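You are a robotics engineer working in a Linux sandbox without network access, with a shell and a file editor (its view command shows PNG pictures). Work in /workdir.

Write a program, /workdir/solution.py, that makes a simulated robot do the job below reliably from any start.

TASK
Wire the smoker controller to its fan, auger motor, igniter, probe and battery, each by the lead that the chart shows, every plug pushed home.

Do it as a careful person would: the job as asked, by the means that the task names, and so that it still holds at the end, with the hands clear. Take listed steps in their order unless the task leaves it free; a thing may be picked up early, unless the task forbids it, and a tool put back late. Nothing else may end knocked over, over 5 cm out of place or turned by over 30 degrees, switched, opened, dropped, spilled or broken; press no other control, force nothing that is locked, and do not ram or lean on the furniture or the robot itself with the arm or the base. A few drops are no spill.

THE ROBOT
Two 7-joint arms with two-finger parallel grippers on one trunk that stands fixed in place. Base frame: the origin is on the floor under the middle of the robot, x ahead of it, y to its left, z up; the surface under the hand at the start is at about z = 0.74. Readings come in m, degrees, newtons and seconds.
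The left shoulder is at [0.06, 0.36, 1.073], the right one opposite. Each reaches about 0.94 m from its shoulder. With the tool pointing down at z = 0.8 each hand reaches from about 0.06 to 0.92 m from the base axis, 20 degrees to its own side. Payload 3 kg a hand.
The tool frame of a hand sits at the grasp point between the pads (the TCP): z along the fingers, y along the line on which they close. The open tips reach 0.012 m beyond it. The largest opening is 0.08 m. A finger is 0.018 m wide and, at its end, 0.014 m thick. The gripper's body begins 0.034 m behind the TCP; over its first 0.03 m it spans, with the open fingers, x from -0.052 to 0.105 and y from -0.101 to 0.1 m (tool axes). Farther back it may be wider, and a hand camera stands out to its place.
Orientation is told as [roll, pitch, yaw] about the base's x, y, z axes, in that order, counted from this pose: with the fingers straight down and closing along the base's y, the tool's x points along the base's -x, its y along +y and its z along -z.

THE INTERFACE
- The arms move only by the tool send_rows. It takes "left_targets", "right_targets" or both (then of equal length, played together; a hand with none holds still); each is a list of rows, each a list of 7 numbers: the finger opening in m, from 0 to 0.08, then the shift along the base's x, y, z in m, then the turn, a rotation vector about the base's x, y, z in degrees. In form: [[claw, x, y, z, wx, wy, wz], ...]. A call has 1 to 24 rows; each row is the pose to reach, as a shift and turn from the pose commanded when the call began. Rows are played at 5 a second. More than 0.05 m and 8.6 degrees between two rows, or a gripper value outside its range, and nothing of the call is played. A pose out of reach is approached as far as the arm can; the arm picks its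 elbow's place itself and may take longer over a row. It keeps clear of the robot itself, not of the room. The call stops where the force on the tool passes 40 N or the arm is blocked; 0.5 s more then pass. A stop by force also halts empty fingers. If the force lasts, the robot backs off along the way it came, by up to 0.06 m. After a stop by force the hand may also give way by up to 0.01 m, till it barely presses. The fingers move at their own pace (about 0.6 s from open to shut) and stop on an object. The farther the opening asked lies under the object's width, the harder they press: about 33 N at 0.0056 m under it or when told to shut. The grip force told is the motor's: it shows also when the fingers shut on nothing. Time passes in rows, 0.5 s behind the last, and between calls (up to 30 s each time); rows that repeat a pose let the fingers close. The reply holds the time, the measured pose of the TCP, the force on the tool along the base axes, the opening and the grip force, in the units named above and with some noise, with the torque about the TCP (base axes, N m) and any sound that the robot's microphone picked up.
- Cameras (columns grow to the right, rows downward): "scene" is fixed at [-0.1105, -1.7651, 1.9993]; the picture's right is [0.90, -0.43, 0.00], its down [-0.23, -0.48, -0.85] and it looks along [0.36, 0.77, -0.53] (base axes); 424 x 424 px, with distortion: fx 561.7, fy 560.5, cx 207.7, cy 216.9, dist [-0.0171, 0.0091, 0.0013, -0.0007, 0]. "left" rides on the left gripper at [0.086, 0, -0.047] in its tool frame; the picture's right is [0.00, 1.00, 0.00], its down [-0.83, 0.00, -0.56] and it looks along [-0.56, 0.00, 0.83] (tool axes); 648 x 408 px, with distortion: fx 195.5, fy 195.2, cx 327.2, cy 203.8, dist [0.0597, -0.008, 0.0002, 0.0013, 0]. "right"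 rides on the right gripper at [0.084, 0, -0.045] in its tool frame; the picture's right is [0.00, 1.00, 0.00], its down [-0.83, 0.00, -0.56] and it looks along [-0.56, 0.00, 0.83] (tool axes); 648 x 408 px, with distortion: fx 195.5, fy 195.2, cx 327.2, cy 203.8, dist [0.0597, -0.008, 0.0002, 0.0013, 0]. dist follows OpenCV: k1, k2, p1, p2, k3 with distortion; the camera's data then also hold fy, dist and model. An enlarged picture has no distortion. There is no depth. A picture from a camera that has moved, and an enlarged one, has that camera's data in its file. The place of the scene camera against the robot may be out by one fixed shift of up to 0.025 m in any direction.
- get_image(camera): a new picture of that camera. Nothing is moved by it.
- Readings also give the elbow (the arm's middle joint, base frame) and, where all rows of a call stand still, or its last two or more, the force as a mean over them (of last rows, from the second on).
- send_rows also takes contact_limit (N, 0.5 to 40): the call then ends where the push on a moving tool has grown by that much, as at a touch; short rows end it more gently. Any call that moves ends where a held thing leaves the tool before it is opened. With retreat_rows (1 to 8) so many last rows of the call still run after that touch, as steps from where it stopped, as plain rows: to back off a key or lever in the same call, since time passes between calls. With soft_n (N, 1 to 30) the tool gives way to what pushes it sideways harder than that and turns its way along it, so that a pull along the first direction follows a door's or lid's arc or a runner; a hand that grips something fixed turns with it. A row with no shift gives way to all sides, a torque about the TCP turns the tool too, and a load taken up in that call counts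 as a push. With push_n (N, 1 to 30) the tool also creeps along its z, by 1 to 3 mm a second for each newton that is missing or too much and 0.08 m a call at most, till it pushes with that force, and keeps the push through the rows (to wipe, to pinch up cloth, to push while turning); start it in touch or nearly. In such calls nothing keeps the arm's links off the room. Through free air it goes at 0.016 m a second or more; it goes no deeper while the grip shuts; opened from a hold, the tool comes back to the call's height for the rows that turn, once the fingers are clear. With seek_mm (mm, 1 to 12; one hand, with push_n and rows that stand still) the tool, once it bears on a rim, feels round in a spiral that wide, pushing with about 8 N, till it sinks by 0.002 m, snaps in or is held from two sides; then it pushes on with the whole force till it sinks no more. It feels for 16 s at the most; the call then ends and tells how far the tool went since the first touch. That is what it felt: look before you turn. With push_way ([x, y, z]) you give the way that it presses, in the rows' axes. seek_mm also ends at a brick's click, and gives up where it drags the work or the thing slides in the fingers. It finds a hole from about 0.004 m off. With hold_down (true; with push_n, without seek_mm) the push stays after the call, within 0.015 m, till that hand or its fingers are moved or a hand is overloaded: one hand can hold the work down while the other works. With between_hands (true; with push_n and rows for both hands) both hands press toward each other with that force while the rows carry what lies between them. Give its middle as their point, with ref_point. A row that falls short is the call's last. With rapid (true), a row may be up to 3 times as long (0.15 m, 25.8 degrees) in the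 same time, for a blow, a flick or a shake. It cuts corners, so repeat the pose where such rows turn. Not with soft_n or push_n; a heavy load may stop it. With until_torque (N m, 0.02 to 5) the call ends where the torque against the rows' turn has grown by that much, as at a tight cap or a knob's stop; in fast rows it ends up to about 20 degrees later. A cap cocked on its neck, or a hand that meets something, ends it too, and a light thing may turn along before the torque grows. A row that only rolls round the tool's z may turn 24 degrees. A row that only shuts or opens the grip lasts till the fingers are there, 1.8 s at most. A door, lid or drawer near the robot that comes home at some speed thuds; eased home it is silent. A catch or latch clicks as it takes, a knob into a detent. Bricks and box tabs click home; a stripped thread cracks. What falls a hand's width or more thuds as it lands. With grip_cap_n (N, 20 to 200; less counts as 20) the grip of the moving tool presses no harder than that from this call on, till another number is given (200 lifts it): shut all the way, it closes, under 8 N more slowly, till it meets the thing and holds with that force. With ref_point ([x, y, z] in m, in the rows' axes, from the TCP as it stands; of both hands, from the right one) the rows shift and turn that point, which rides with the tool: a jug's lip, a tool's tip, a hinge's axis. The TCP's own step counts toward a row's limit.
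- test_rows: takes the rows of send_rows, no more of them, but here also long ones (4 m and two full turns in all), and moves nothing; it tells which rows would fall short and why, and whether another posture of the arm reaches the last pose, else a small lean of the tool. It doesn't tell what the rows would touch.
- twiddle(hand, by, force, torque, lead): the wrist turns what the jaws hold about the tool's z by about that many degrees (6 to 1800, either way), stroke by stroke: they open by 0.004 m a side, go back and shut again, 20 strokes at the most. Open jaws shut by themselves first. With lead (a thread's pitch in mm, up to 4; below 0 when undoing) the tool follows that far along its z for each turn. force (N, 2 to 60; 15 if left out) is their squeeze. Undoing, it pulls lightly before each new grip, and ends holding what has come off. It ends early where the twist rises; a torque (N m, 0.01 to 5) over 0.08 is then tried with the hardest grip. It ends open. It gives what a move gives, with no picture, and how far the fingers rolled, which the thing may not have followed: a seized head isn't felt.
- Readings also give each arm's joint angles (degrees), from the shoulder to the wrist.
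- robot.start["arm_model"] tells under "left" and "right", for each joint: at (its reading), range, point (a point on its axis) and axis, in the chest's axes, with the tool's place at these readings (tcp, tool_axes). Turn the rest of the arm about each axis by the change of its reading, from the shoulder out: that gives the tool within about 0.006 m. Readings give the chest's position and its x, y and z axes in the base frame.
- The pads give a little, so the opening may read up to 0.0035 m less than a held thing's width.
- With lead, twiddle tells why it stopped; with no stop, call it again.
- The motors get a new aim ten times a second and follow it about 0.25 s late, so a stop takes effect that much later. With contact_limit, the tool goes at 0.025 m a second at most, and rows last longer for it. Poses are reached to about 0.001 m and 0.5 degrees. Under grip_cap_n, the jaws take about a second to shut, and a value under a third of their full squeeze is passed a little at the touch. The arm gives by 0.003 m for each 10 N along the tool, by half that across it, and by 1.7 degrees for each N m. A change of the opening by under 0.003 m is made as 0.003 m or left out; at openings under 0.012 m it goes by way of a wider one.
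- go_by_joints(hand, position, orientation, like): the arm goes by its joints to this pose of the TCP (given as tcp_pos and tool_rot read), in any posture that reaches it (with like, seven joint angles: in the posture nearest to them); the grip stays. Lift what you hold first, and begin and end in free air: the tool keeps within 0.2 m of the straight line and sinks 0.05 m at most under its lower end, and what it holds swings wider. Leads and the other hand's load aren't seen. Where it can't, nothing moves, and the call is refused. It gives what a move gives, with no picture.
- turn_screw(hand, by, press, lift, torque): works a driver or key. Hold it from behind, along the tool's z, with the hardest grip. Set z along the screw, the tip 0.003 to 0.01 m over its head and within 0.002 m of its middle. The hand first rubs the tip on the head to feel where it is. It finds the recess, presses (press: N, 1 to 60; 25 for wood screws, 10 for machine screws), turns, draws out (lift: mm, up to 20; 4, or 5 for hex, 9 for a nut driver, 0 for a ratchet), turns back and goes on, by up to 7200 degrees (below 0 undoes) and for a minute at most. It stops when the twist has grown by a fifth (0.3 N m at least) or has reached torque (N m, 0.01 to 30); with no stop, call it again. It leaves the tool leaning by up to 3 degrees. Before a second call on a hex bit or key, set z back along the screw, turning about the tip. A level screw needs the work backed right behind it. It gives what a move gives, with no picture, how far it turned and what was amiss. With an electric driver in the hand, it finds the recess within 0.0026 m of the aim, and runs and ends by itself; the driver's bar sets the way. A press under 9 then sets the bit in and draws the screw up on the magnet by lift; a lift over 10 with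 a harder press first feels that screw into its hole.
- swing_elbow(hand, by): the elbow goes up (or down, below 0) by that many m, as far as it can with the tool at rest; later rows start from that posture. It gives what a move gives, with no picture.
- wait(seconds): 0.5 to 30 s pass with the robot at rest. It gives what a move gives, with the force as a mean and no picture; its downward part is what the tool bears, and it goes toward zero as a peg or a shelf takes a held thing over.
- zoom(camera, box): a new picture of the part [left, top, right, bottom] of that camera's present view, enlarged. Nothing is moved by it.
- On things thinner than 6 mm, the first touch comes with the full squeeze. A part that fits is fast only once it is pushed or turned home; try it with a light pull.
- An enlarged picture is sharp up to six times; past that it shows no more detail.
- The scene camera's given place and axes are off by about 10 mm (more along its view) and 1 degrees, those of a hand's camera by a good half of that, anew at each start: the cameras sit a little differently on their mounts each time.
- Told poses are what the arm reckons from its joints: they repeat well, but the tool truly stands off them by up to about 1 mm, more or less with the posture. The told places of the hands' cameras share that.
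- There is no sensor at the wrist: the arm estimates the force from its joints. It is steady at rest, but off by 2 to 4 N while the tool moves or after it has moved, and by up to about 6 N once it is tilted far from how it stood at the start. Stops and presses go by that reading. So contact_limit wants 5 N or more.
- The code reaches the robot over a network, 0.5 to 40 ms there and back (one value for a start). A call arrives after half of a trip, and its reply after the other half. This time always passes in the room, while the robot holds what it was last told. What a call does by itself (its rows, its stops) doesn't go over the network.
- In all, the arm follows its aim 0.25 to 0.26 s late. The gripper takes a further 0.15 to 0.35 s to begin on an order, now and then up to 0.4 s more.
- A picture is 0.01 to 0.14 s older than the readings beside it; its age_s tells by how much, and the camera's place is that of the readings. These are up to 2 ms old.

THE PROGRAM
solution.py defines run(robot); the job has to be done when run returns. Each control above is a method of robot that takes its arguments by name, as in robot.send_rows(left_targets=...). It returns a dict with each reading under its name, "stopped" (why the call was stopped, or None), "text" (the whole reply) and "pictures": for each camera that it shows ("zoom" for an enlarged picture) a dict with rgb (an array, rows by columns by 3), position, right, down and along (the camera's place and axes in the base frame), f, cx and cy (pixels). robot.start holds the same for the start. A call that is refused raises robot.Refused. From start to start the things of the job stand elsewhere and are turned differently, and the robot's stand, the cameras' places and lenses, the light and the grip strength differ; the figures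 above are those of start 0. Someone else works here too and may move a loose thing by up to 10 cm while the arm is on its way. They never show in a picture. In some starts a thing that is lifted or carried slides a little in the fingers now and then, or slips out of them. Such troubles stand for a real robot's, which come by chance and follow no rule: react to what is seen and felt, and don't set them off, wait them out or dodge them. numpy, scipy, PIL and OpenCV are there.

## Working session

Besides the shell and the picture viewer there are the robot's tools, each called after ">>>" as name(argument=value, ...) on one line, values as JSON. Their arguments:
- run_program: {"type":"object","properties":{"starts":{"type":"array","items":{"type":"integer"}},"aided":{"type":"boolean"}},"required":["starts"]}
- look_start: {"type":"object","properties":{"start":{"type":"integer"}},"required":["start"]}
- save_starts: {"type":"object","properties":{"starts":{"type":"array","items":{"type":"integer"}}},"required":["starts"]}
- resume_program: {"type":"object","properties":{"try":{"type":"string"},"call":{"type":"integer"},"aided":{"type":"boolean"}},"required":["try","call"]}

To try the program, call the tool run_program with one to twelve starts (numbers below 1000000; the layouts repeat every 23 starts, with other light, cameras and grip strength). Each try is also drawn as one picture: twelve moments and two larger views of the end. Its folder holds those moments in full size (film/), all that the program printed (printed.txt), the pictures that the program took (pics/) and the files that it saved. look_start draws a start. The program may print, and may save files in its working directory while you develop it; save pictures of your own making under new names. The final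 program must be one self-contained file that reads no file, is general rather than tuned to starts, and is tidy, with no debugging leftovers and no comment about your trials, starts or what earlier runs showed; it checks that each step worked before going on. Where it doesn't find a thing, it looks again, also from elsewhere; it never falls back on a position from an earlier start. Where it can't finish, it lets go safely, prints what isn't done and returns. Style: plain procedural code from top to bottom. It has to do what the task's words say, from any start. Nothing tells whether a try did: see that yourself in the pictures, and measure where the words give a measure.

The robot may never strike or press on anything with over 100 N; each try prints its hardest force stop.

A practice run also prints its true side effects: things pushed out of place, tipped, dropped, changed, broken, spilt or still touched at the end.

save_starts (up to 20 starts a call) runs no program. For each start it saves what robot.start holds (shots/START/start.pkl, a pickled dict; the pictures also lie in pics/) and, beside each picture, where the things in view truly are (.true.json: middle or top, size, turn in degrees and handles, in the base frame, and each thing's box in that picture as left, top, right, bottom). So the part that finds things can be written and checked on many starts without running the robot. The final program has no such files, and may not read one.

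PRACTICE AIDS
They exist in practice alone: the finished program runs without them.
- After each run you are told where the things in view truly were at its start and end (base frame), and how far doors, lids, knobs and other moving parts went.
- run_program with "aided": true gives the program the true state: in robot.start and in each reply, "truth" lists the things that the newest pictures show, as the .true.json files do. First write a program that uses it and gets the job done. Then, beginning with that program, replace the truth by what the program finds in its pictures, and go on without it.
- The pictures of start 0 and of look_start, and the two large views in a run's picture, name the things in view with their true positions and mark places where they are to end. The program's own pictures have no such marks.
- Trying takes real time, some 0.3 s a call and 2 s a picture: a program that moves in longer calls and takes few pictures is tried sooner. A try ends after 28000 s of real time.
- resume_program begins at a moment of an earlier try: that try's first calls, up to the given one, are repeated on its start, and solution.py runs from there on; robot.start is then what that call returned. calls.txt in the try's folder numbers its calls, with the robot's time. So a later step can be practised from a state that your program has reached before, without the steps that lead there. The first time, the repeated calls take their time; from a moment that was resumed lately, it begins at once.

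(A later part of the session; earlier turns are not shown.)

>>> run_program(starts=[0,2,13,17])

```text
start 0: the program ran to its end; ended at 837 s after 783 calls; force stops 4, the hardest at 46 N; side effects: rig purple lead a on the floor; rig purple lead b on the floor; rig white lead a on the floor; rig white lead b on the floor; picture: runs/012_start0/film.png
truly, at the start (base frame, m): orange lead middle [0.634, -0.281, 0.745]; orange plug middle [0.575, -0.388, 0.746], turned 162.0 degrees; orange plug middle [0.616, -0.395, 0.746], turned 156.0 degrees; red lead middle [0.538, 0.132, 0.743]; red plug middle [0.575, 0.245, 0.746], turned -29.0 degrees; red plug middle [0.615, 0.226, 0.747], turned -45.0 degrees; purple lead middle [0.686, -0.377, 0.744]; purple plug middle [0.69, -0.493, 0.746], turned 11.0 degrees; purple plug middle [0.733, -0.491, 0.746], turned 14.0 degrees; green lead middle [0.632, 0.239, 0.742]; green plug middle [0.667, 0.354, 0.746], turned 14.0 degrees; green plug middle [0.706, 0.334, 0.746], turned 57.0 degrees; white lead middle [0.747, -0.172, 0.742]; white plug middle [0.714, -0.057, 0.746], turned 59.0 degrees; white plug middle [0.757, -0.053, 0.746], turned 26.0 degrees
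truly, at the end (base frame, m): orange lead middle [0.715, 0.15, 0.767]; orange plug middle [0.776, 0.294, 0.786], turned -85.0 degrees; orange plug middle [0.776, 0.033, 0.786], turned 110.0 degrees; red lead middle [0.692, 0.071, 0.764]; red plug middle [0.775, -0.008, 0.786], turned -99.0 degrees; red plug middle [0.563, 0.092, 0.746], turned 68.0 degrees; purple lead middle [0.493, -0.442, 0.015]; purple plug middle [0.431, -0.52, 0.007], turned -161.0 degrees; purple plug middle [0.519, -0.554, 0.007], turned 33.0 degrees; green lead middle [0.743, -0.218, 0.783]; green plug middle [0.777, -0.051, 0.786], turned -88.0 degrees; green plug middle [0.777, -0.325, 0.785], turned -92.0 degrees; white lead middle [0.365, -0.013, 0.01]; white plug middle [0.473, -0.05, 0.007], turned 88.0 degrees; white plug middle [0.391, -0.086, 0.007], turned -41.0 degrees; wiring chart middle [1.07, -0.134, 0.873], turned -86.0 degrees
HOME [0, 1, 2, 5, 8] 836.6

start 2: the program ran to its end; ended at 561 s after 522 calls; force stops 3, the hardest at 58 N; side effects: rig white lead a on the floor; rig white lead b on the floor; picture: runs/012_start2/film.png
truly, at the start (base frame, m): orange lead middle [0.697, -0.02, 0.744]; orange plug middle [0.615, -0.11, 0.746], turned 151.0 degrees; orange plug middle [0.655, -0.129, 0.747], turned 148.0 degrees; red lead middle [0.65, 0.189, 0.742]; red plug middle [0.591, 0.291, 0.746], turned -164.0 degrees; red plug middle [0.631, 0.309, 0.746], turned 45.0 degrees; purple lead middle [0.642, -0.114, 0.746]; purple plug middle [0.662, -0.229, 0.746], turned -162.0 degrees; purple plug middle [0.704, -0.214, 0.746], turned -165.0 degrees; green lead middle [0.658, 0.366, 0.742]; green plug middle [0.634, 0.485, 0.746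], turned 15.0 degrees; green plug middle [0.678, 0.483, 0.746], turned 17.0 degrees; white lead middle [0.724, -0.003, 0.743]; white plug middle [0.697, 0.105, 0.747], turned -23.0 degrees; white plug middle [0.769, 0.12, 0.746], turned 119.0 degrees
truly, at the end (base frame, m): orange lead middle [0.69, 0.316, 0.76]; orange plug middle [0.777, 0.445, 0.786], turned 93.0 degrees; orange plug middle [0.776, 0.185, 0.785], turned 88.0 degrees; red lead middle [0.672, 0.254, 0.77]; red plug middle [0.777, 0.315, 0.786], turned 85.0 degrees; red plug middle [0.776, 0.142, 0.786], turned -92.0 degrees; purple lead middle [0.683, -0.013, 0.765]; purple plug middle [0.776, 0.058, 0.785], turned -104.0 degrees; purple plug middle [0.776, -0.09, 0.786], turned 90.0 degrees; green lead middle [0.722, -0.058, 0.774]; green plug middle [0.776, -0.175, 0.785], turned 108.0 degrees; green plug middle [0.776, 0.1, 0.786], turned 91.0 degrees; white lead middle [0.584, 0.037, 0.004]; white plug middle [0.499, 0.076, 0.007], turned 101.0 degrees; white plug middle [0.445, 0.021, 0.007], turned -109.0 degrees; wiring chart middle [1.064, 0.0, 0.873], turned -95.0 degrees
HOME [0, 1, 2, 3, 5, 6, 7, 8] 560.9

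start 13: the program ran to its end; ended at 872 s after 755 calls; force stops 4, the hardest at 53 N; side effects: rig white lead a on the floor; rig white lead b on the floor; picture: runs/012_start13/film.png
truly, at the start (base frame, m): orange lead middle [0.616, -0.054, 0.742]; orange plug middle [0.554, -0.131, 0.746], turned 64.0 degrees; orange plug middle [0.597, -0.14, 0.746], turned 163.0 degrees; red lead middle [0.617, 0.136, 0.742]; red plug middle [0.628, 0.256, 0.746], turned 137.0 degrees; red plug middle [0.67, 0.244, 0.746], turned 52.0 degrees; purple lead middle [0.641, -0.181, 0.743]; purple plug middle [0.651, -0.303, 0.746], turned -174.0 degrees; purple plug middle [0.692, -0.287, 0.746], turned -164.0 degrees; green lead middle [0.743, 0.258, 0.742]; green plug middle [0.701, 0.37, 0.746], turned 64.0 degrees; green plug middle [0.744, 0.378, 0.746], turned 30.0 degrees; white lead middle [0.66, -0.095, 0.744]; white plug middle [0.628, 0.021, 0.747], turned -71.0 degrees; white plug middle [0.668, 0.003, 0.747], turned 173.0 degrees
truly, at the end (base frame, m): orange lead middle [0.748, 0.287, 0.772]; orange plug middle [0.776, 0.135, 0.786], turned -154.0 degrees; orange plug middle [0.776, 0.395, 0.785], turned 86.0 degrees; red lead middle [0.68, 0.184, 0.77]; red plug middle [0.776, 0.092, 0.786], turned -89.0 degrees; red plug middle [0.775, 0.265, 0.786], turned -89.0 degrees; purple lead middle [0.681, -0.071, 0.761]; purple plug middle [0.776, 0.008, 0.786], turned 99.0 degrees; purple plug middle [0.777, -0.14, 0.786], turned 110.0 degrees; green lead middle [0.703, -0.093, 0.775]; green plug middle [0.775, 0.049, 0.786], turned 120.0 degrees; green plug middle [0.776, -0.225, 0.786], turned 91.0 degrees; white lead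 middle [0.426, 0.367, 0.004]; white plug middle [0.38, 0.232, 0.007], turned 149.0 degrees; white plug middle [0.513, 0.306, 0.007], turned -173.0 degrees; wiring chart middle [1.072, -0.029, 0.873], turned -96.0 degrees
HOME [0, 1, 2, 3, 5, 6, 7, 8] 871.4

start 17: the program ran to its end; ended at 1289 s after 1151 calls; force stops 23, the hardest at 70 N; side effects: rig green lead a on the floor; rig green lead b on the floor; picture: runs/012_start17/film.png
truly, at the start (base frame, m): orange lead middle [0.637, -0.005, 0.743]; orange plug middle [0.585, -0.118, 0.746], turned 160.0 degrees; orange plug middle [0.688, -0.126, 0.747], turned -75.0 degrees; red lead middle [0.623, 0.371, 0.742]; red plug middle [0.612, 0.49, 0.746], turned 162.0 degrees; red plug middle [0.656, 0.486, 0.746], turned 22.0 degrees; purple lead middle [0.703, -0.092, 0.744]; purple plug middle [0.7, -0.215, 0.746], turned 47.0 degrees; purple plug middle [0.734, -0.189, 0.746], turned -147.0 degrees; green lead middle [0.751, 0.423, 0.742]; green plug middle [0.706, 0.528, 0.746], turned 47.0 degrees; green plug middle [0.747, 0.545, 0.746], turned 36.0 degrees; white lead middle [0.673, 0.005, 0.743]; white plug middle [0.649, 0.118, 0.747], turned -135.0 degrees; white plug middle [0.696, 0.126, 0.746], turned 7.0 degrees
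truly, at the end (base frame, m): orange lead middle [0.729, 0.315, 0.78]; orange plug middle [0.776, 0.494, 0.786], turned 97.0 degrees; orange plug middle [0.776, 0.234, 0.786], turned -89.0 degrees; red lead middle [0.585, 0.185, 0.73]; red plug middle [0.494, 0.203, 0.577], turned -77.0 degrees; red plug middle [0.774, 0.191, 0.785], turned 65.0 degrees; purple lead middle [0.694, 0.165, 0.782]; purple plug middle [0.776, 0.109, 0.786], turned -96.0 degrees; purple plug middle [0.766, 0.24, 0.75], turned -105.0 degrees; green lead middle [0.626, 0.525, 0.005]; green plug middle [0.528, 0.55, 0.007], turned 84.0 degrees; green plug middle [0.499, 0.541, 0.007], turned 62.0 degrees; white lead middle [0.599, -0.009, 0.747]; white plug middle [0.595, 0.193, 0.75], turned -49.0 degrees; white plug middle [0.638, -0.209, 0.747], turned 16.0 degrees; wiring chart middle [1.065, 0.199, 0.873], turned -84.0 degrees
HOME [0, 1, 3, 5] 1288.7
```

```bash
cd /workdir; cat src/d_table.py src/e_plug.py
```

```text
# ---------------------------------------------------------------- the leads on the table

def ground_of(image, window):
    """A picture without the things in it that are much narrower than the window."""
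    small = cv2.resize(image, None, fx=1 / 3, fy=1 / 3, interpolation=cv2.INTER_AREA)
    return cv2.resize(cv2.medianBlur(small, window // 6 * 2 + 1), image.shape[1::-1])


def lead_shares(job, image, ground):
    """For each lead, how much of each pixel it covers, judged against the colour of the ground."""
    ratio = (cv2.GaussianBlur(image, (0, 0), 0.7) + 4.0) / (ground + 4.0)
    tint = chroma(ratio)
    cast = ground.reshape(-1, 3).mean(axis=0)
    tints = chroma(np.array(job.colours) / (cast / cast.mean()))
    coloured = np.abs(chroma(np.array(job.colours))) > 0.1
    turns = np.abs(np.angle(tint / tints[:, None, None])) + np.where(coloured, 0, 9)[:, None, None]
    shares = np.abs(tint) / np.abs(tints)[:, None, None] * (turns == turns.min(axis=0)) * (turns < 0.6)
    contrast = np.clip((250 / (ground + 4.0)).mean(axis=-1) - 1, 0.12, 0.45)
    shares[~coloured] = (ratio.mean(axis=-1) - 1.02 - 4 * np.maximum(np.abs(tint) - 0.08, 0)) / contrast
    return np.clip(shares * 1.6 - 0.3, 0, 1).astype(np.float32)


def other_leads(shares, lead):
    return np.delete(shares, lead, axis=0).max(axis=0)


def open_sockets(job, lead):
    return [socket for socket in job.ports[lead] if socket not in job.home]


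def table_grid(job):
    """Points a millimetre apart, just above the free part of the table."""
    near, far, left, right = job.free
    return grid(on_panel(job, near, left, 0.004 - SOCKET_HEIGHT), -job.left * 0.001, -job.inward * 0.001,
                int((left - right) * 1000), int((far - near) * 1000))


def map_value(job, image, points):
    """What a map of the table holds at the points; zero beyond it."""
    out, left, _ = panel_place(job, points)
    return ndimage.map_coordinates(image, [1000 * (out - job.free[0]), 1000 * (job.free[2] - left)], order=1)


def measure_table(job, views):
    """Narrow the free part of the table to where its colour goes on."""
    points = table_grid(job)[::4, ::4]
    alike = np.zeros(points.shape[:2], bool)
    for view in views:
        image, inside = resample(view, points)
        image = cv2.medianBlur(image, 5) + 4.0
        colour = np.median(image[:40][inside[:40]], axis=0)
        alike |= inside & (np.abs(chroma(image / colour)) < 0.055)
    depth = np.argmax(np.cumsum(alike.mean(axis=1) - 0.5))
    sums = np.cumsum(alike[:depth].mean(axis=0) - 0.5)
    near, _, left, _ = job.free
    job.free = (near, near + 0.004 * (depth - 1), left - 0.004 * (np.argmin(sums) + 4), left - 0.004 * (np.argmax(sums) - 4))


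def plug_pattern():
    """Places on and around a plug, along and across it from its middle, and what each counts for."""
    along, across = np.mgrid[-0.032:0.0221:0.002, -0.012:0.0121:0.002].reshape(2, -1)
    half, aside = PLUG_LENGTH / 2, np.abs(across)
    body = (np.abs(along) < half - 0.001) & (aside < PLUG_RADIUS - 0.001)
    tail = (along < -half) & (aside < 0.001)
    around = (aside > PLUG_RADIUS + 0.003) | (along > half + 0.004) | ((along < -half - 0.004) & (aside > 0.005))
    weights = 0.75 * body / body.sum() + 0.25 * tail / tail.sum() - 1.2 * around / around.sum()
    return (along + 1j * across)[weights != 0], weights[weights != 0]


def find_plugs(job, view, shares, lead, points):
    """A lead's plugs in a map made from one view; other leads may hide parts of them."""
    share, others = shares[lead], other_leads(shares, lead)
    pattern, weights = plug_pattern()
    headings = np.arange(-180, 180, 6)
    shifts = (np.mgrid[-6:7:2, -6:7:2].reshape(2, -1).T @ [1, 1j])[:, None, None]
    places = shifts + 1000 * pattern * np.exp(1j * np.radians(headings))[:, None]
    blob = cv2.GaussianBlur(share + 0.5 * others * (cv2.blur(share, (13, 13)) > 0.35), (0, 0), 5)
    plugs = []
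    for row, column in np.argwhere((blob > 0.5) & (blob == ndimage.maximum_filter(blob, 13)))[:12]:
        own, hidden = (ndimage.map_coordinates(image, [row - places.real, column - places.imag], order=1)
                       for image in (share, others))
        scores = own @ weights + 0.6 * hidden @ np.maximum(weights, 0)
        shift, turn = np.unravel_index(np.argmax(scores), scores.shape)
        middle = points[row, column] + (shifts[shift, 0, 0].real * job.inward + shifts[shift, 0, 0].imag * job.left) / 1000
        middle = on_plane(view, project(view, middle), UP * (job.table + PLUG_RADIUS), UP)
        plugs.append(SimpleNamespace(lead=lead, middle=middle, heading=job.ahead + headings[turn], tilt=0.0,
                                     score=scores.max()))
    return plugs


def map_table(job, views):
    """For each lead, a map of where it lies on the table, and its loose plugs."""
    points = table_grid(job)
    nearest = np.full(points.shape[:2], np.inf)
    scene = SimpleNamespace(shares=np.zeros((len(PORTS), *nearest.shape), np.float32), plugs=[[] for _ in PORTS])
    found = []
    for view in views:
        image, inside = resample(view, points)
        columns = np.flatnonzero(inside.any(axis=0))
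        part = np.s_[..., columns[0]:columns[-1] + 1]
        image, inside, seen_points = image[:, part[1]], inside[part], points[:, part[1]]
        shares = lead_shares(job, image, ground_of(image, 60)) * inside
        distance = np.where(inside, np.linalg.norm(seen_points - view.origin, axis=2), np.inf)
        scene.shares[part] = np.where(distance < nearest[part], shares, scene.shares[part])
        nearest[part] = np.minimum(nearest[part], distance)
        found += [plug for lead in range(len(PORTS)) if open_sockets(job, lead)
                  for plug in find_plugs(job, view, shares, lead, seen_points)]
    for plug in sorted(found, key=lambda plug: -plug.score):
        plugs = scene.plugs[plug.lead]
        if (plug.score > 0.6 and len(plugs) < len(open_sockets(job, plug.lead))
                and all(np.linalg.norm(plug.middle - other.middle) > 0.019 for other in plugs)):
            plugs.append(plug)
    return scene


def look_at_table(job):
    """Four pictures that cover the table, from both hands above it."""
    for _ in range(3):
        if move(job, {hand: [pose(on_panel(job, 0.09, 0.24 * side, 0.19), job.ahead, -20)]
                      for hand, side in SIDE.items()}, settle=1):
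            break
    return [look(job, hand, corners(on_panel(job, 0.16, aside * side, -SOCKET_HEIGHT), job.left * 0.19, job.inward * 0.16))
            for hand, side in SIDE.items() for aside in (0.13, 0.44)]


# ---------------------------------------------------------------- a plug from close by

def plug_cover(view, values, pixels, blur, parts=(PLUG_SHAPE, BOOT_SHAPE)):
    """How much a plug (middle, heading, tilt) would cover each pixel of a view; blur is in pixels."""
    axis = direction(*values[3:])
    aside = direction(values[3] + 90)
    angles = np.linspace(0, 2 * np.pi, 32, endpoint=False)
    rim = np.outer(np.cos(angles), aside) + np.outer(np.sin(angles), np.cross(axis, aside))
    way = np.diff(project(view, values[:3] + np.outer([0, 0.01], axis)), axis=0)[0]
    angles = angles + 0.35 * np.sin(2 * angles) + np.arctan2(way[1], way[0])
    normals = np.array([np.cos(angles), np.sin(angles)])
    heights = pixels @ normals
    depth = -np.inf
    for part in parts:
        outline = project(view, np.vstack([values[:3] + axis * along + rim * radius for along, radius in part]))
        depth = np.maximum(depth, ((outline @ normals).max(axis=0) - heights).min(axis=1))
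    return 0.5 + 0.5 * np.tanh(depth / blur)


def plug_patch(job, view, lead, middle):
    """Pixels around a plug, half a millimetre apart, with the lead's share of each and the other leads'."""
    step = 0.0005 * view.focal / np.linalg.norm(middle - view.origin)
    pixels = (project(view, middle) + step * np.moveaxis(np.mgrid[-80:81, -80:81], 0, -1)).astype(np.float32)
    image = cv2.remap(view.rgb, pixels[..., 0], pixels[..., 1], cv2.INTER_LINEAR, borderMode=cv2.BORDER_REPLICATE)
    shares = lead_shares(job, image, ground_of(image, 100))
    return SimpleNamespace(view=view, step=step, pixels=pixels.reshape(-1, 2), own=shares[lead],
                           others=other_leads(shares, lead))


def fit_plug(job, views, plug):
    """The plug's place and direction that fit its outline in the views best, with a score up to one."""
    patches = [plug_patch(job, view, plug.lead, plug.middle) for view in views]
    start = values = np.r_[plug.middle, plug.heading, plug.tilt]
    spread = np.array([0.01, 0.01, 0.005, 30, 12])
    for blur in (4.0, 1.2):
        samples = []
        for patch in patches:
            near = plug_cover(patch.view, values, patch.pixels, (blur + 3) * patch.step, [PLUG_SHAPE]) > 0.1
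            chosen = np.flatnonzero(near)[::3 if blur > 2 else 1]
            own, others = (cv2.GaussianBlur(image, (0, 0), 0.8 * blur).ravel()[chosen] for image in (patch.own, patch.others))
            samples.append((patch.view, patch.pixels[chosen], blur * patch.step, own, 1 - 0.6 * others))

        def misses(values):
            return np.concatenate([(plug_cover(view, values, pixels, width) - own) * weight
                                   for view, pixels, width, own, weight in samples] + [(values - start) / spread])

        values = least_squares(misses, values, x_scale=spread, loss="soft_l1", f_scale=0.5, max_nfev=15, xtol=1e-4).x
    scores = [1 - (np.abs(plug_cover(view, values, pixels, width) - own) * weight).sum()
              / (2 * plug_cover(view, values, pixels, width).sum() + 1) for view, pixels, width, own, weight in samples]
    return SimpleNamespace(lead=plug.lead, middle=values[:3], heading=values[3], tilt=values[4], score=min(scores))
```

```bash
cd /workdir; ls runs/012_start2; cut -c1-330 runs/012_start2/trace.txt
```

```text
calls.txt
film
film.png
log.pkl
pics
printed.txt
solution.py
trace.txt
v
SURVEY #39 v26 t23 lead orange home [] o(0.174 -0.208 h-120) o(0.133 -0.227 h-126) r(0.159 +0.209 h114) r(0.199 +0.190 h114) p(0.127 -0.328 h-72) p(0.086 -0.311 h-72) g(0.156 +0.387 h90) g(0.111 +0.385 h84) w(0.092 +0.010 h78) w(0.019 +0.027 h84)
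 take make_room green left body (0.112 +0.378 h84) cost 0.49 v30
   fit2 dz -0.1 tilt 3 score 0.97
   shut w=0.0118 z=0.0 F [-0.6 -1.4  3.4]
   -> cost 0.14 w=0.0118
   place (0.212 -0.082 h-90) flip 0.0
SURVEY #58 v32 t50 lead orange home [] o(0.174 -0.208 h-120) o(0.133 -0.227 h-126) r(0.159 +0.209 h114) r(0.200 +0.191 h114) p(0.086 -0.312 h-72) p(0.127 -0.328 h-72) g(0.228 -0.079 h-78) g(0.247 +0.195 h96) w(0.092 +0.010 h78) w(0.020 +0.016 h78)
 take make_room white right cable s=0.14 o=0.020 (0.101 -0.135 h-60) cost 1.04 v36
   shut w=0.0026 z=-0.1 F [-3.9  0.5  6.1]
   -> cost 1.12 w=0.0026
   place (0.197 -0.276 h90) flip 180.0
   !! #72 t74  ['heard: thud']
SURVEY #77 v37 t77 lead orange home [] o(0.168 -0.213 h-114) o(0.126 -0.229 h-114) r(0.159 +0.209 h114) r(0.200 +0.191 h114) p(0.087 -0.313 h-72) p(0.128 -0.326 h-66) g(0.244 -0.083 h-96) g(0.236 +0.200 h126) w(0.112 -0.142 h18)
 take advance orange left body (0.165 -0.207 h-114) cost 0.34 v41
   fit2 dz -0.4 tilt 4 score 0.98
   shut w=0.0118 z=-0.5 F [ 1.4 -1.8  3.5]
   -> cost 0.90 w=0.0118
   plug_in socket 5 #85 v43
   ring 1 [ 0.  -0.3 -0.3] lag [ 0.3 -0.4  0.4]
   push 0.001 depth -3.0 [-14.4  -3.1   2. ]  0.0118
   push 0.005 depth 1.0 [-14.5  -3.3   1.7] heard: snap 0.0118
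SURVEY #99 v44 t107 lead orange home [5] o(0.153 -0.011 h-90) r(0.200 +0.191 h114) r(0.160 +0.209 h114) p(0.101 -0.167 h-84) p(0.159 -0.188 h-90) g(0.246 -0.075 h-102) g(0.237 +0.203 h138) w(0.199 -0.011 h66)
 take advance orange left body (0.153 -0.004 h-90) cost 1.19 v48
   fit2 dz 1.1 tilt -2 score 0.97
   shut w=0.0118 z=4.3 F [ 2.1  0.1 10.6]
   -> cost 2.10 w=0.0115
   plug_in socket 0 #107 v50
   ring 1 [-0.   1.1  1.4] lag [-0.6 -0.5 -0.6]
   push 0.001 depth -6.0 [-24.3   1.9   1.7]  0.0118
   ring 1 [-0.   0.7  1.4] lag [-0.1 -0.4 -0.5]
   push 0.001 depth -4.9 [-19.2   0.5   0.9]  0.0118
   push 0.005 depth -2.0 [-23.8   2.6   2.3]  0.0118
   push 0.008 depth 4.4 [-17.8   2.4   4. ]  0.0118
   push 0.011 depth 4.8 [-25.4   4.7   5. ]  0.0118
   place (0.178 +0.267 h-120) flip 0.0
SURVEY #131 v52 t150 lead orange home [5] o(0.184 +0.264 h-96) r(0.159 +0.209 h114) r(0.200 +0.192 h114) p(0.101 -0.166 h-84) p(0.159 -0.188 h-90) g(0.244 -0.077 h-96) g(0.236 +0.202 h132) w(0.201 -0.014 h66)
 take advance orange left body (0.183 +0.271 h-96) cost 0.00 v56
   fit2 dz 1.4 tilt 6 score 0.98
   shut w=0.0118 z=-0.6 F [-0.9 -0.1  3.8]
   -> cost 0.00 w=0.0118
   plug_in socket 0 #139 v58
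   ring 1 [-0.   0.9  1.5] lag [ 0.2 -0.6 -0.4]
   push 0.001 depth -4.6 [-15.6   1.9  -0.1]  0.0118
   push 0.005 depth -2.3 [-25.4   4.9   1.3]  0.0122
   !! #146 t172 stopped in row 1 (left hand): the force on the tool passed its limit at 40 N (the readings are from after the stop); the commanded pose is n []
   push 0.008 depth -0.4 [-0.9 -0.8  1.4] heard: snap 0.0122
SURVEY #154 v59 t179 lead red home [0, 5] r(0.200 +0.192 h114) r(0.148 +0.210 h114) p(0.101 -0.166 h-84) p(0.159 -0.187 h-90) g(0.247 -0.083 h-96) g(0.236 +0.202 h132) w(0.201 -0.013 h66)
 take advance red left cable s=0.11 o=0.020 (0.163 +0.079 h-75) cost 0.95 v63
   !! #160 t188 stopped in row 4 (left hand): the force on the tool passed its limit at 40 N (the readings are from after the stop); the commanded pose is n []
   move failed take {'left': array([ 0., -0.,  1.,  0., -0.,  0.])}
   -> None
SURVEY #167 v64 t194 lead red home [0, 5] r(0.200 +0.192 h114) r(0.148 +0.210 h114) p(0.101 -0.166 h-84) p(0.159 -0.187 h-90) g(0.244 -0.077 h-96) g(0.236 +0.202 h132) w(0.201 -0.014 h66)
 take advance red left cable s=0.10 o=0.036 (0.118 +0.108 h45) cost 1.80 v68
   shut w=0.0000 z=3.4 F [ 4.2 -2.6  6.8]
   -> None
SURVEY #181 v69 t214 lead red home [0, 5] r(0.200 +0.192 h114) r(0.154 +0.210 h102) p(0.101 -0.167 h-84) p(0.159 -0.189 h-90) g(0.244 -0.077 h-96) g(0.237 +0.203 h132) w(0.201 -0.013 h66)
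 take advance red left cable s=0.08 o=0.020 (0.134 +0.129 h-90) cost 0.97 v73
   shut w=0.0026 z=-0.1 F [-1.9 -1.   4.1]
   -> cost 0.96 w=0.0026
   place (0.152 +0.479 h-90) flip 180.0
SURVEY #199 v74 t239 lead red home [0, 5] r(0.150 +0.576 h84) p(0.101 -0.167 h-84) p(0.159 -0.188 h-90) g(0.251 -0.079 h-90) g(0.248 +0.204 h126) w(0.201 -0.014 h66)
 take advance red left body (0.151 +0.569 h84) cost 0.00 v78
   fit2 dz -0.2 tilt 4 score 0.98
   shut w=0.0122 z=0.0 F [-2.6 -1.5  4.7]
   -> cost 0.00 w=0.0122
   plug_in socket 1 #207 v80
   ring 1 [-0.   0.8  1.4] lag [-0.5  0.1  0.2]
   push 0.001 depth -3.8 [-15.5   1.7   3.3]  0.0118
   push 0.005 depth -2.5 [-23.4   2.7   4.6]  0.0118
   push 0.008 depth -0.1 [-29.9   4.7   5.8] heard: snap 0.0122
SURVEY #222 v81 t267 lead red home [0, 1, 5] r(0.116 +0.069 h6) p(0.100 -0.168 h-84) p(0.158 -0.188 h-90) g(0.251 -0.080 h-90) g(0.246 +0.202 h126) w(0.201 -0.014 h66)
 take advance red left cable s=0.09 o=0.020 (0.225 +0.031 h-15) cost 0.90 v85
   shut w=0.0026 z=-0.1 F [-1.9 -0.6  3.4]
   -> cost 0.86 w=0.0026
   place (0.197 +0.185 h90) flip 0.0
SURVEY #238 v86 t289 lead red home [0, 1, 5] r(0.112 +0.354 h66) p(0.100 -0.169 h-84) p(0.158 -0.189 h-90) g(0.251 -0.080 h-90) g(0.247 +0.203 h126) w(0.201 -0.013 h66)
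 take advance red left body (0.115 +0.348 h66) cost 0.00 v90
   fit2 dz -0.1 tilt 4 score 0.97
   shut w=0.0118 z=-0.1 F [-2.  -2.2  3.2]
   -> cost 0.00 w=0.0118
   plug_in socket 6 #246 v92
   ring 1 [ 0.  -0.3  0.7] lag [ 0.3 -1.  -0.4]
   push 0.001 depth -2.8 [-11.4  -1.2   2.7]  0.0118
   push 0.005 depth 1.1 [-14.2   0.5   2. ] heard: snap 0.0118
SURVEY #260 v93 t317 lead purple home [0, 1, 5, 6] p(0.101 -0.166 h-84) p(0.159 -0.188 h-90) g(0.251 -0.080 h-90) g(0.248 +0.204 h126) w(0.201 -0.013 h66)
 take advance purple right body (0.159 -0.181 h-90) cost 0.00 v97
   fit2 dz -2.6 tilt 5 score 0.95
   shut w=0.0118 z=-0.3 F [-0.6  1.8  6. ]
   -> cost 0.00 w=0.0118
   plug_in socket 3 #268 v99
   ring 1 [-0.   1.3 -1.1] lag [-0.3  1.1  0. ]
   push 0.001 depth -4.8 [-23.7  -4.9   2.2]  0.0118
   push 0.005 depth -1.0 [-27.5  -5.1   5.1] heard: snap 0.0122
SURVEY #282 v100 t344 lead purple home [0, 1, 3, 5, 6] p(0.100 -0.168 h-72) g(0.254 -0.069 h-96) g(0.247 +0.204 h126) w(0.198 -0.017 h66)
 take advance purple left cable s=0.07 o=0.020 (0.118 -0.097 h90) cost 0.82 v104
   shut w=0.0022 z=0.1 F [-0.5 -1.2  3.6]
   -> cost 0.82 w=0.0022
   place (0.135 -0.109 h60) flip 180.0
SURVEY #300 v105 t367 lead purple home [0, 1, 3, 5, 6] p(0.154 -0.169 h-108) g(0.252 -0.070 h-90) g(0.247 +0.204 h126) w(0.197 -0.016 h66)
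 take advance purple left body (0.152 -0.162 h-108) cost 0.30 v109
   fit2 dz 0.2 tilt 1 score 0.94
   shut w=0.0122 z=0.0 F [-1.5  0.2  4.1]
   -> cost 0.30 w=0.0122
   plug_in socket 7 #308 v111
   ring 1 [ 0.  -0.8  2.3] lag [ 0.3 -0.5 -0.5]
   push 0.001 depth -1.0 [-7.5  0.1  0.6] heard: snap 0.0122
SURVEY #321 v112 t394 lead green home [0, 1, 3, 5, 6, 7] g(0.253 -0.070 h-90) g(0.247 +0.205 h126) w(0.197 -0.014 h66)
 take advance green left body (0.253 -0.063 h-90) cost 0.02 v116
   fit2 dz 0.4 tilt 1 score 0.95
   shut w=0.0118 z=0.1 F [-0.6 -1.4  2.9]
   -> cost 0.01 w=0.0118
   plug_in socket 2 #329 v118
   ring 1 [-0.   0.4  1.3] lag [ 0.1 -0.6 -0.3]
   push 0.001 depth -3.7 [-14.    2.5   2.1]  0.0118
   push 0.005 depth -2.0 [-25.2   4.2   3.3]  0.0118
   push 0.008 depth 0.7 [-31.    3.4   6.1] heard: snap 0.0118
SURVEY #344 v119 t423 lead green home [0, 1, 2, 3, 5, 6, 7] g(0.256 +0.205 h156) w(0.197 -0.014 h66)
 take advance green right cable s=0.05 o=0.020 (0.199 +0.180 h0) cost 1.29 v123
   shut w=0.0026 z=0.1 F [-1.4  2.9  1.2]
   -> cost 1.33 w=0.0026
   place (0.193 +0.078 h-60) flip 180.0
SURVEY #362 v124 t445 lead green home [0, 1, 2, 3, 5, 6, 7] g(0.241 +0.080 h-180) w(0.197 -0.014 h66)
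 take advance green right cable s=0.06 o=0.020 (0.179 +0.081 h15) cost 1.13 v128
   shut w=0.0029 z=0.0 F [0.  1.4 2.9]
   -> cost 1.12 w=0.0029
   place (0.180 +0.056 h-60) flip 180.0
SURVEY #380 v129 t468 lead green home [0, 1, 2, 3, 5, 6, 7] g(0.236 +0.094 h144) w(0.197 -0.015 h66)
 take advance green right body (0.231 +0.090 h144) cost 0.30 v133
   fit2 dz -1.8 tilt 0 score 0.96
   shut w=0.0118 z=0.0 F [-1.3 -1.   0.7]
   -> cost 0.30 w=0.0118
   plug_in socket 8 #388 v135
   ring 1 [ 0.  -0.1 -0.1] lag [-0.3  0.8  0.4]
   push 0.001 depth -4.6 [-20.    1.9   7.2]  0.0118
   push 0.005 depth -0.3 [-20.9  -0.1   7.7] heard: snap 0.0118
SURVEY #402 v136 t497 lead white home [0, 1, 2, 3, 5, 6, 7, 8] w(0.158 -0.056 h48)
 take advance white left body (0.163 -0.061 h48) cost 0.46 v140
   fit2 dz -4.3 tilt -12 score 0.87
   shut w=0.0122 z=0.2 F [-0.2 -0.4  3.5]
   -> cost 0.27 w=0.0122
   plug_in socket 4 #410 v142
   ring 1 [-0.   0.4  1.5] lag [ 0.2 -0.7 -0.1]
   push 0.001 depth -2.1 [-9.6  1.4  1.3]  0.0122
   push 0.005 depth -1.4 [-24.9   6.4   2.1]  0.0122
   push 0.008 depth -0.8 [-31.7   6.6   3.8]  0.0122
   !! #418 t517 stopped in row 1 (left hand): the force on the tool passed its limit at 58 N (the readings are from after the stop); the commanded pose is n []
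   push 0.011 depth 0.0 [-1.3  1.   1. ]  0.0122
   ring 1 [-0.   0.6  1.7] lag [ 0.8 -0.1 -0.9]
   push 0.001 depth -1.6 [-12.3   0.7   3.1]  0.0118
   push 0.005 depth -0.9 [-22.6   2.9   4. ]  0.0118
   push 0.008 depth 0.3 [-30.8   5.5   4.4]  0.0122
   push 0.011 depth 2.3 [-34.2   6.9   5.1]  0.0122
   place (0.212 -0.046 h90) flip 0.0
   !! #432 t536  ['heard: thud, thud']
SURVEY #437 v144 t540 lead white home [0, 1, 2, 3, 5, 6, 7, 8] 
SURVEY #442 v148 t541 lead white home [0, 1, 2, 3, 5, 6, 7, 8] 
SURVEY #447 v152 t542 lead white home [0, 1, 2, 3, 5, 6, 7, 8] 
SURVEY #452 v156 t544 lead white home [0, 1, 2, 3, 5, 6, 7, 8] 
SURVEY #457 v160 t545 lead white home [0, 1, 2, 3, 5, 6, 7, 8] 
SURVEY #462 v164 t546 lead white home [0, 1, 2, 3, 5, 6, 7, 8] 
SURVEY #467 v168 t547 lead white home [0, 1, 2, 3, 5, 6, 7, 8] 
SURVEY #472 v172 t548 lead white home [0, 1, 2, 3, 5, 6, 7, 8] 
SURVEY #477 v176 t550 lead white home [0, 1, 2, 3, 5, 6, 7, 8] 
SURVEY #482 v180 t551 lead white home [0, 1, 2, 3, 5, 6, 7, 8] 
SURVEY #487 v184 t552 lead white home [0, 1, 2, 3, 5, 6, 7, 8] 
SURVEY #492 v188 t554 lead white home [0, 1, 2, 3, 5, 6, 7, 8] 
SURVEY #497 v192 t555 lead white home [0, 1, 2, 3, 5, 6, 7, 8] 
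SURVEY #502 v196 t556 lead white home [0, 1, 2, 3, 5, 6, 7, 8] 
SURVEY #507 v200 t557 lead white home [0, 1, 2, 3, 5, 6, 7, 8] 
SURVEY #512 v204 t558 lead white home [0, 1, 2, 3, 5, 6, 7, 8] 
SURVEY #517 v208 t560 lead white home [0, 1, 2, 3, 5, 6, 7, 8] 
HOME [0, 1, 2, 3, 5, 6, 7, 8] 560.9
```

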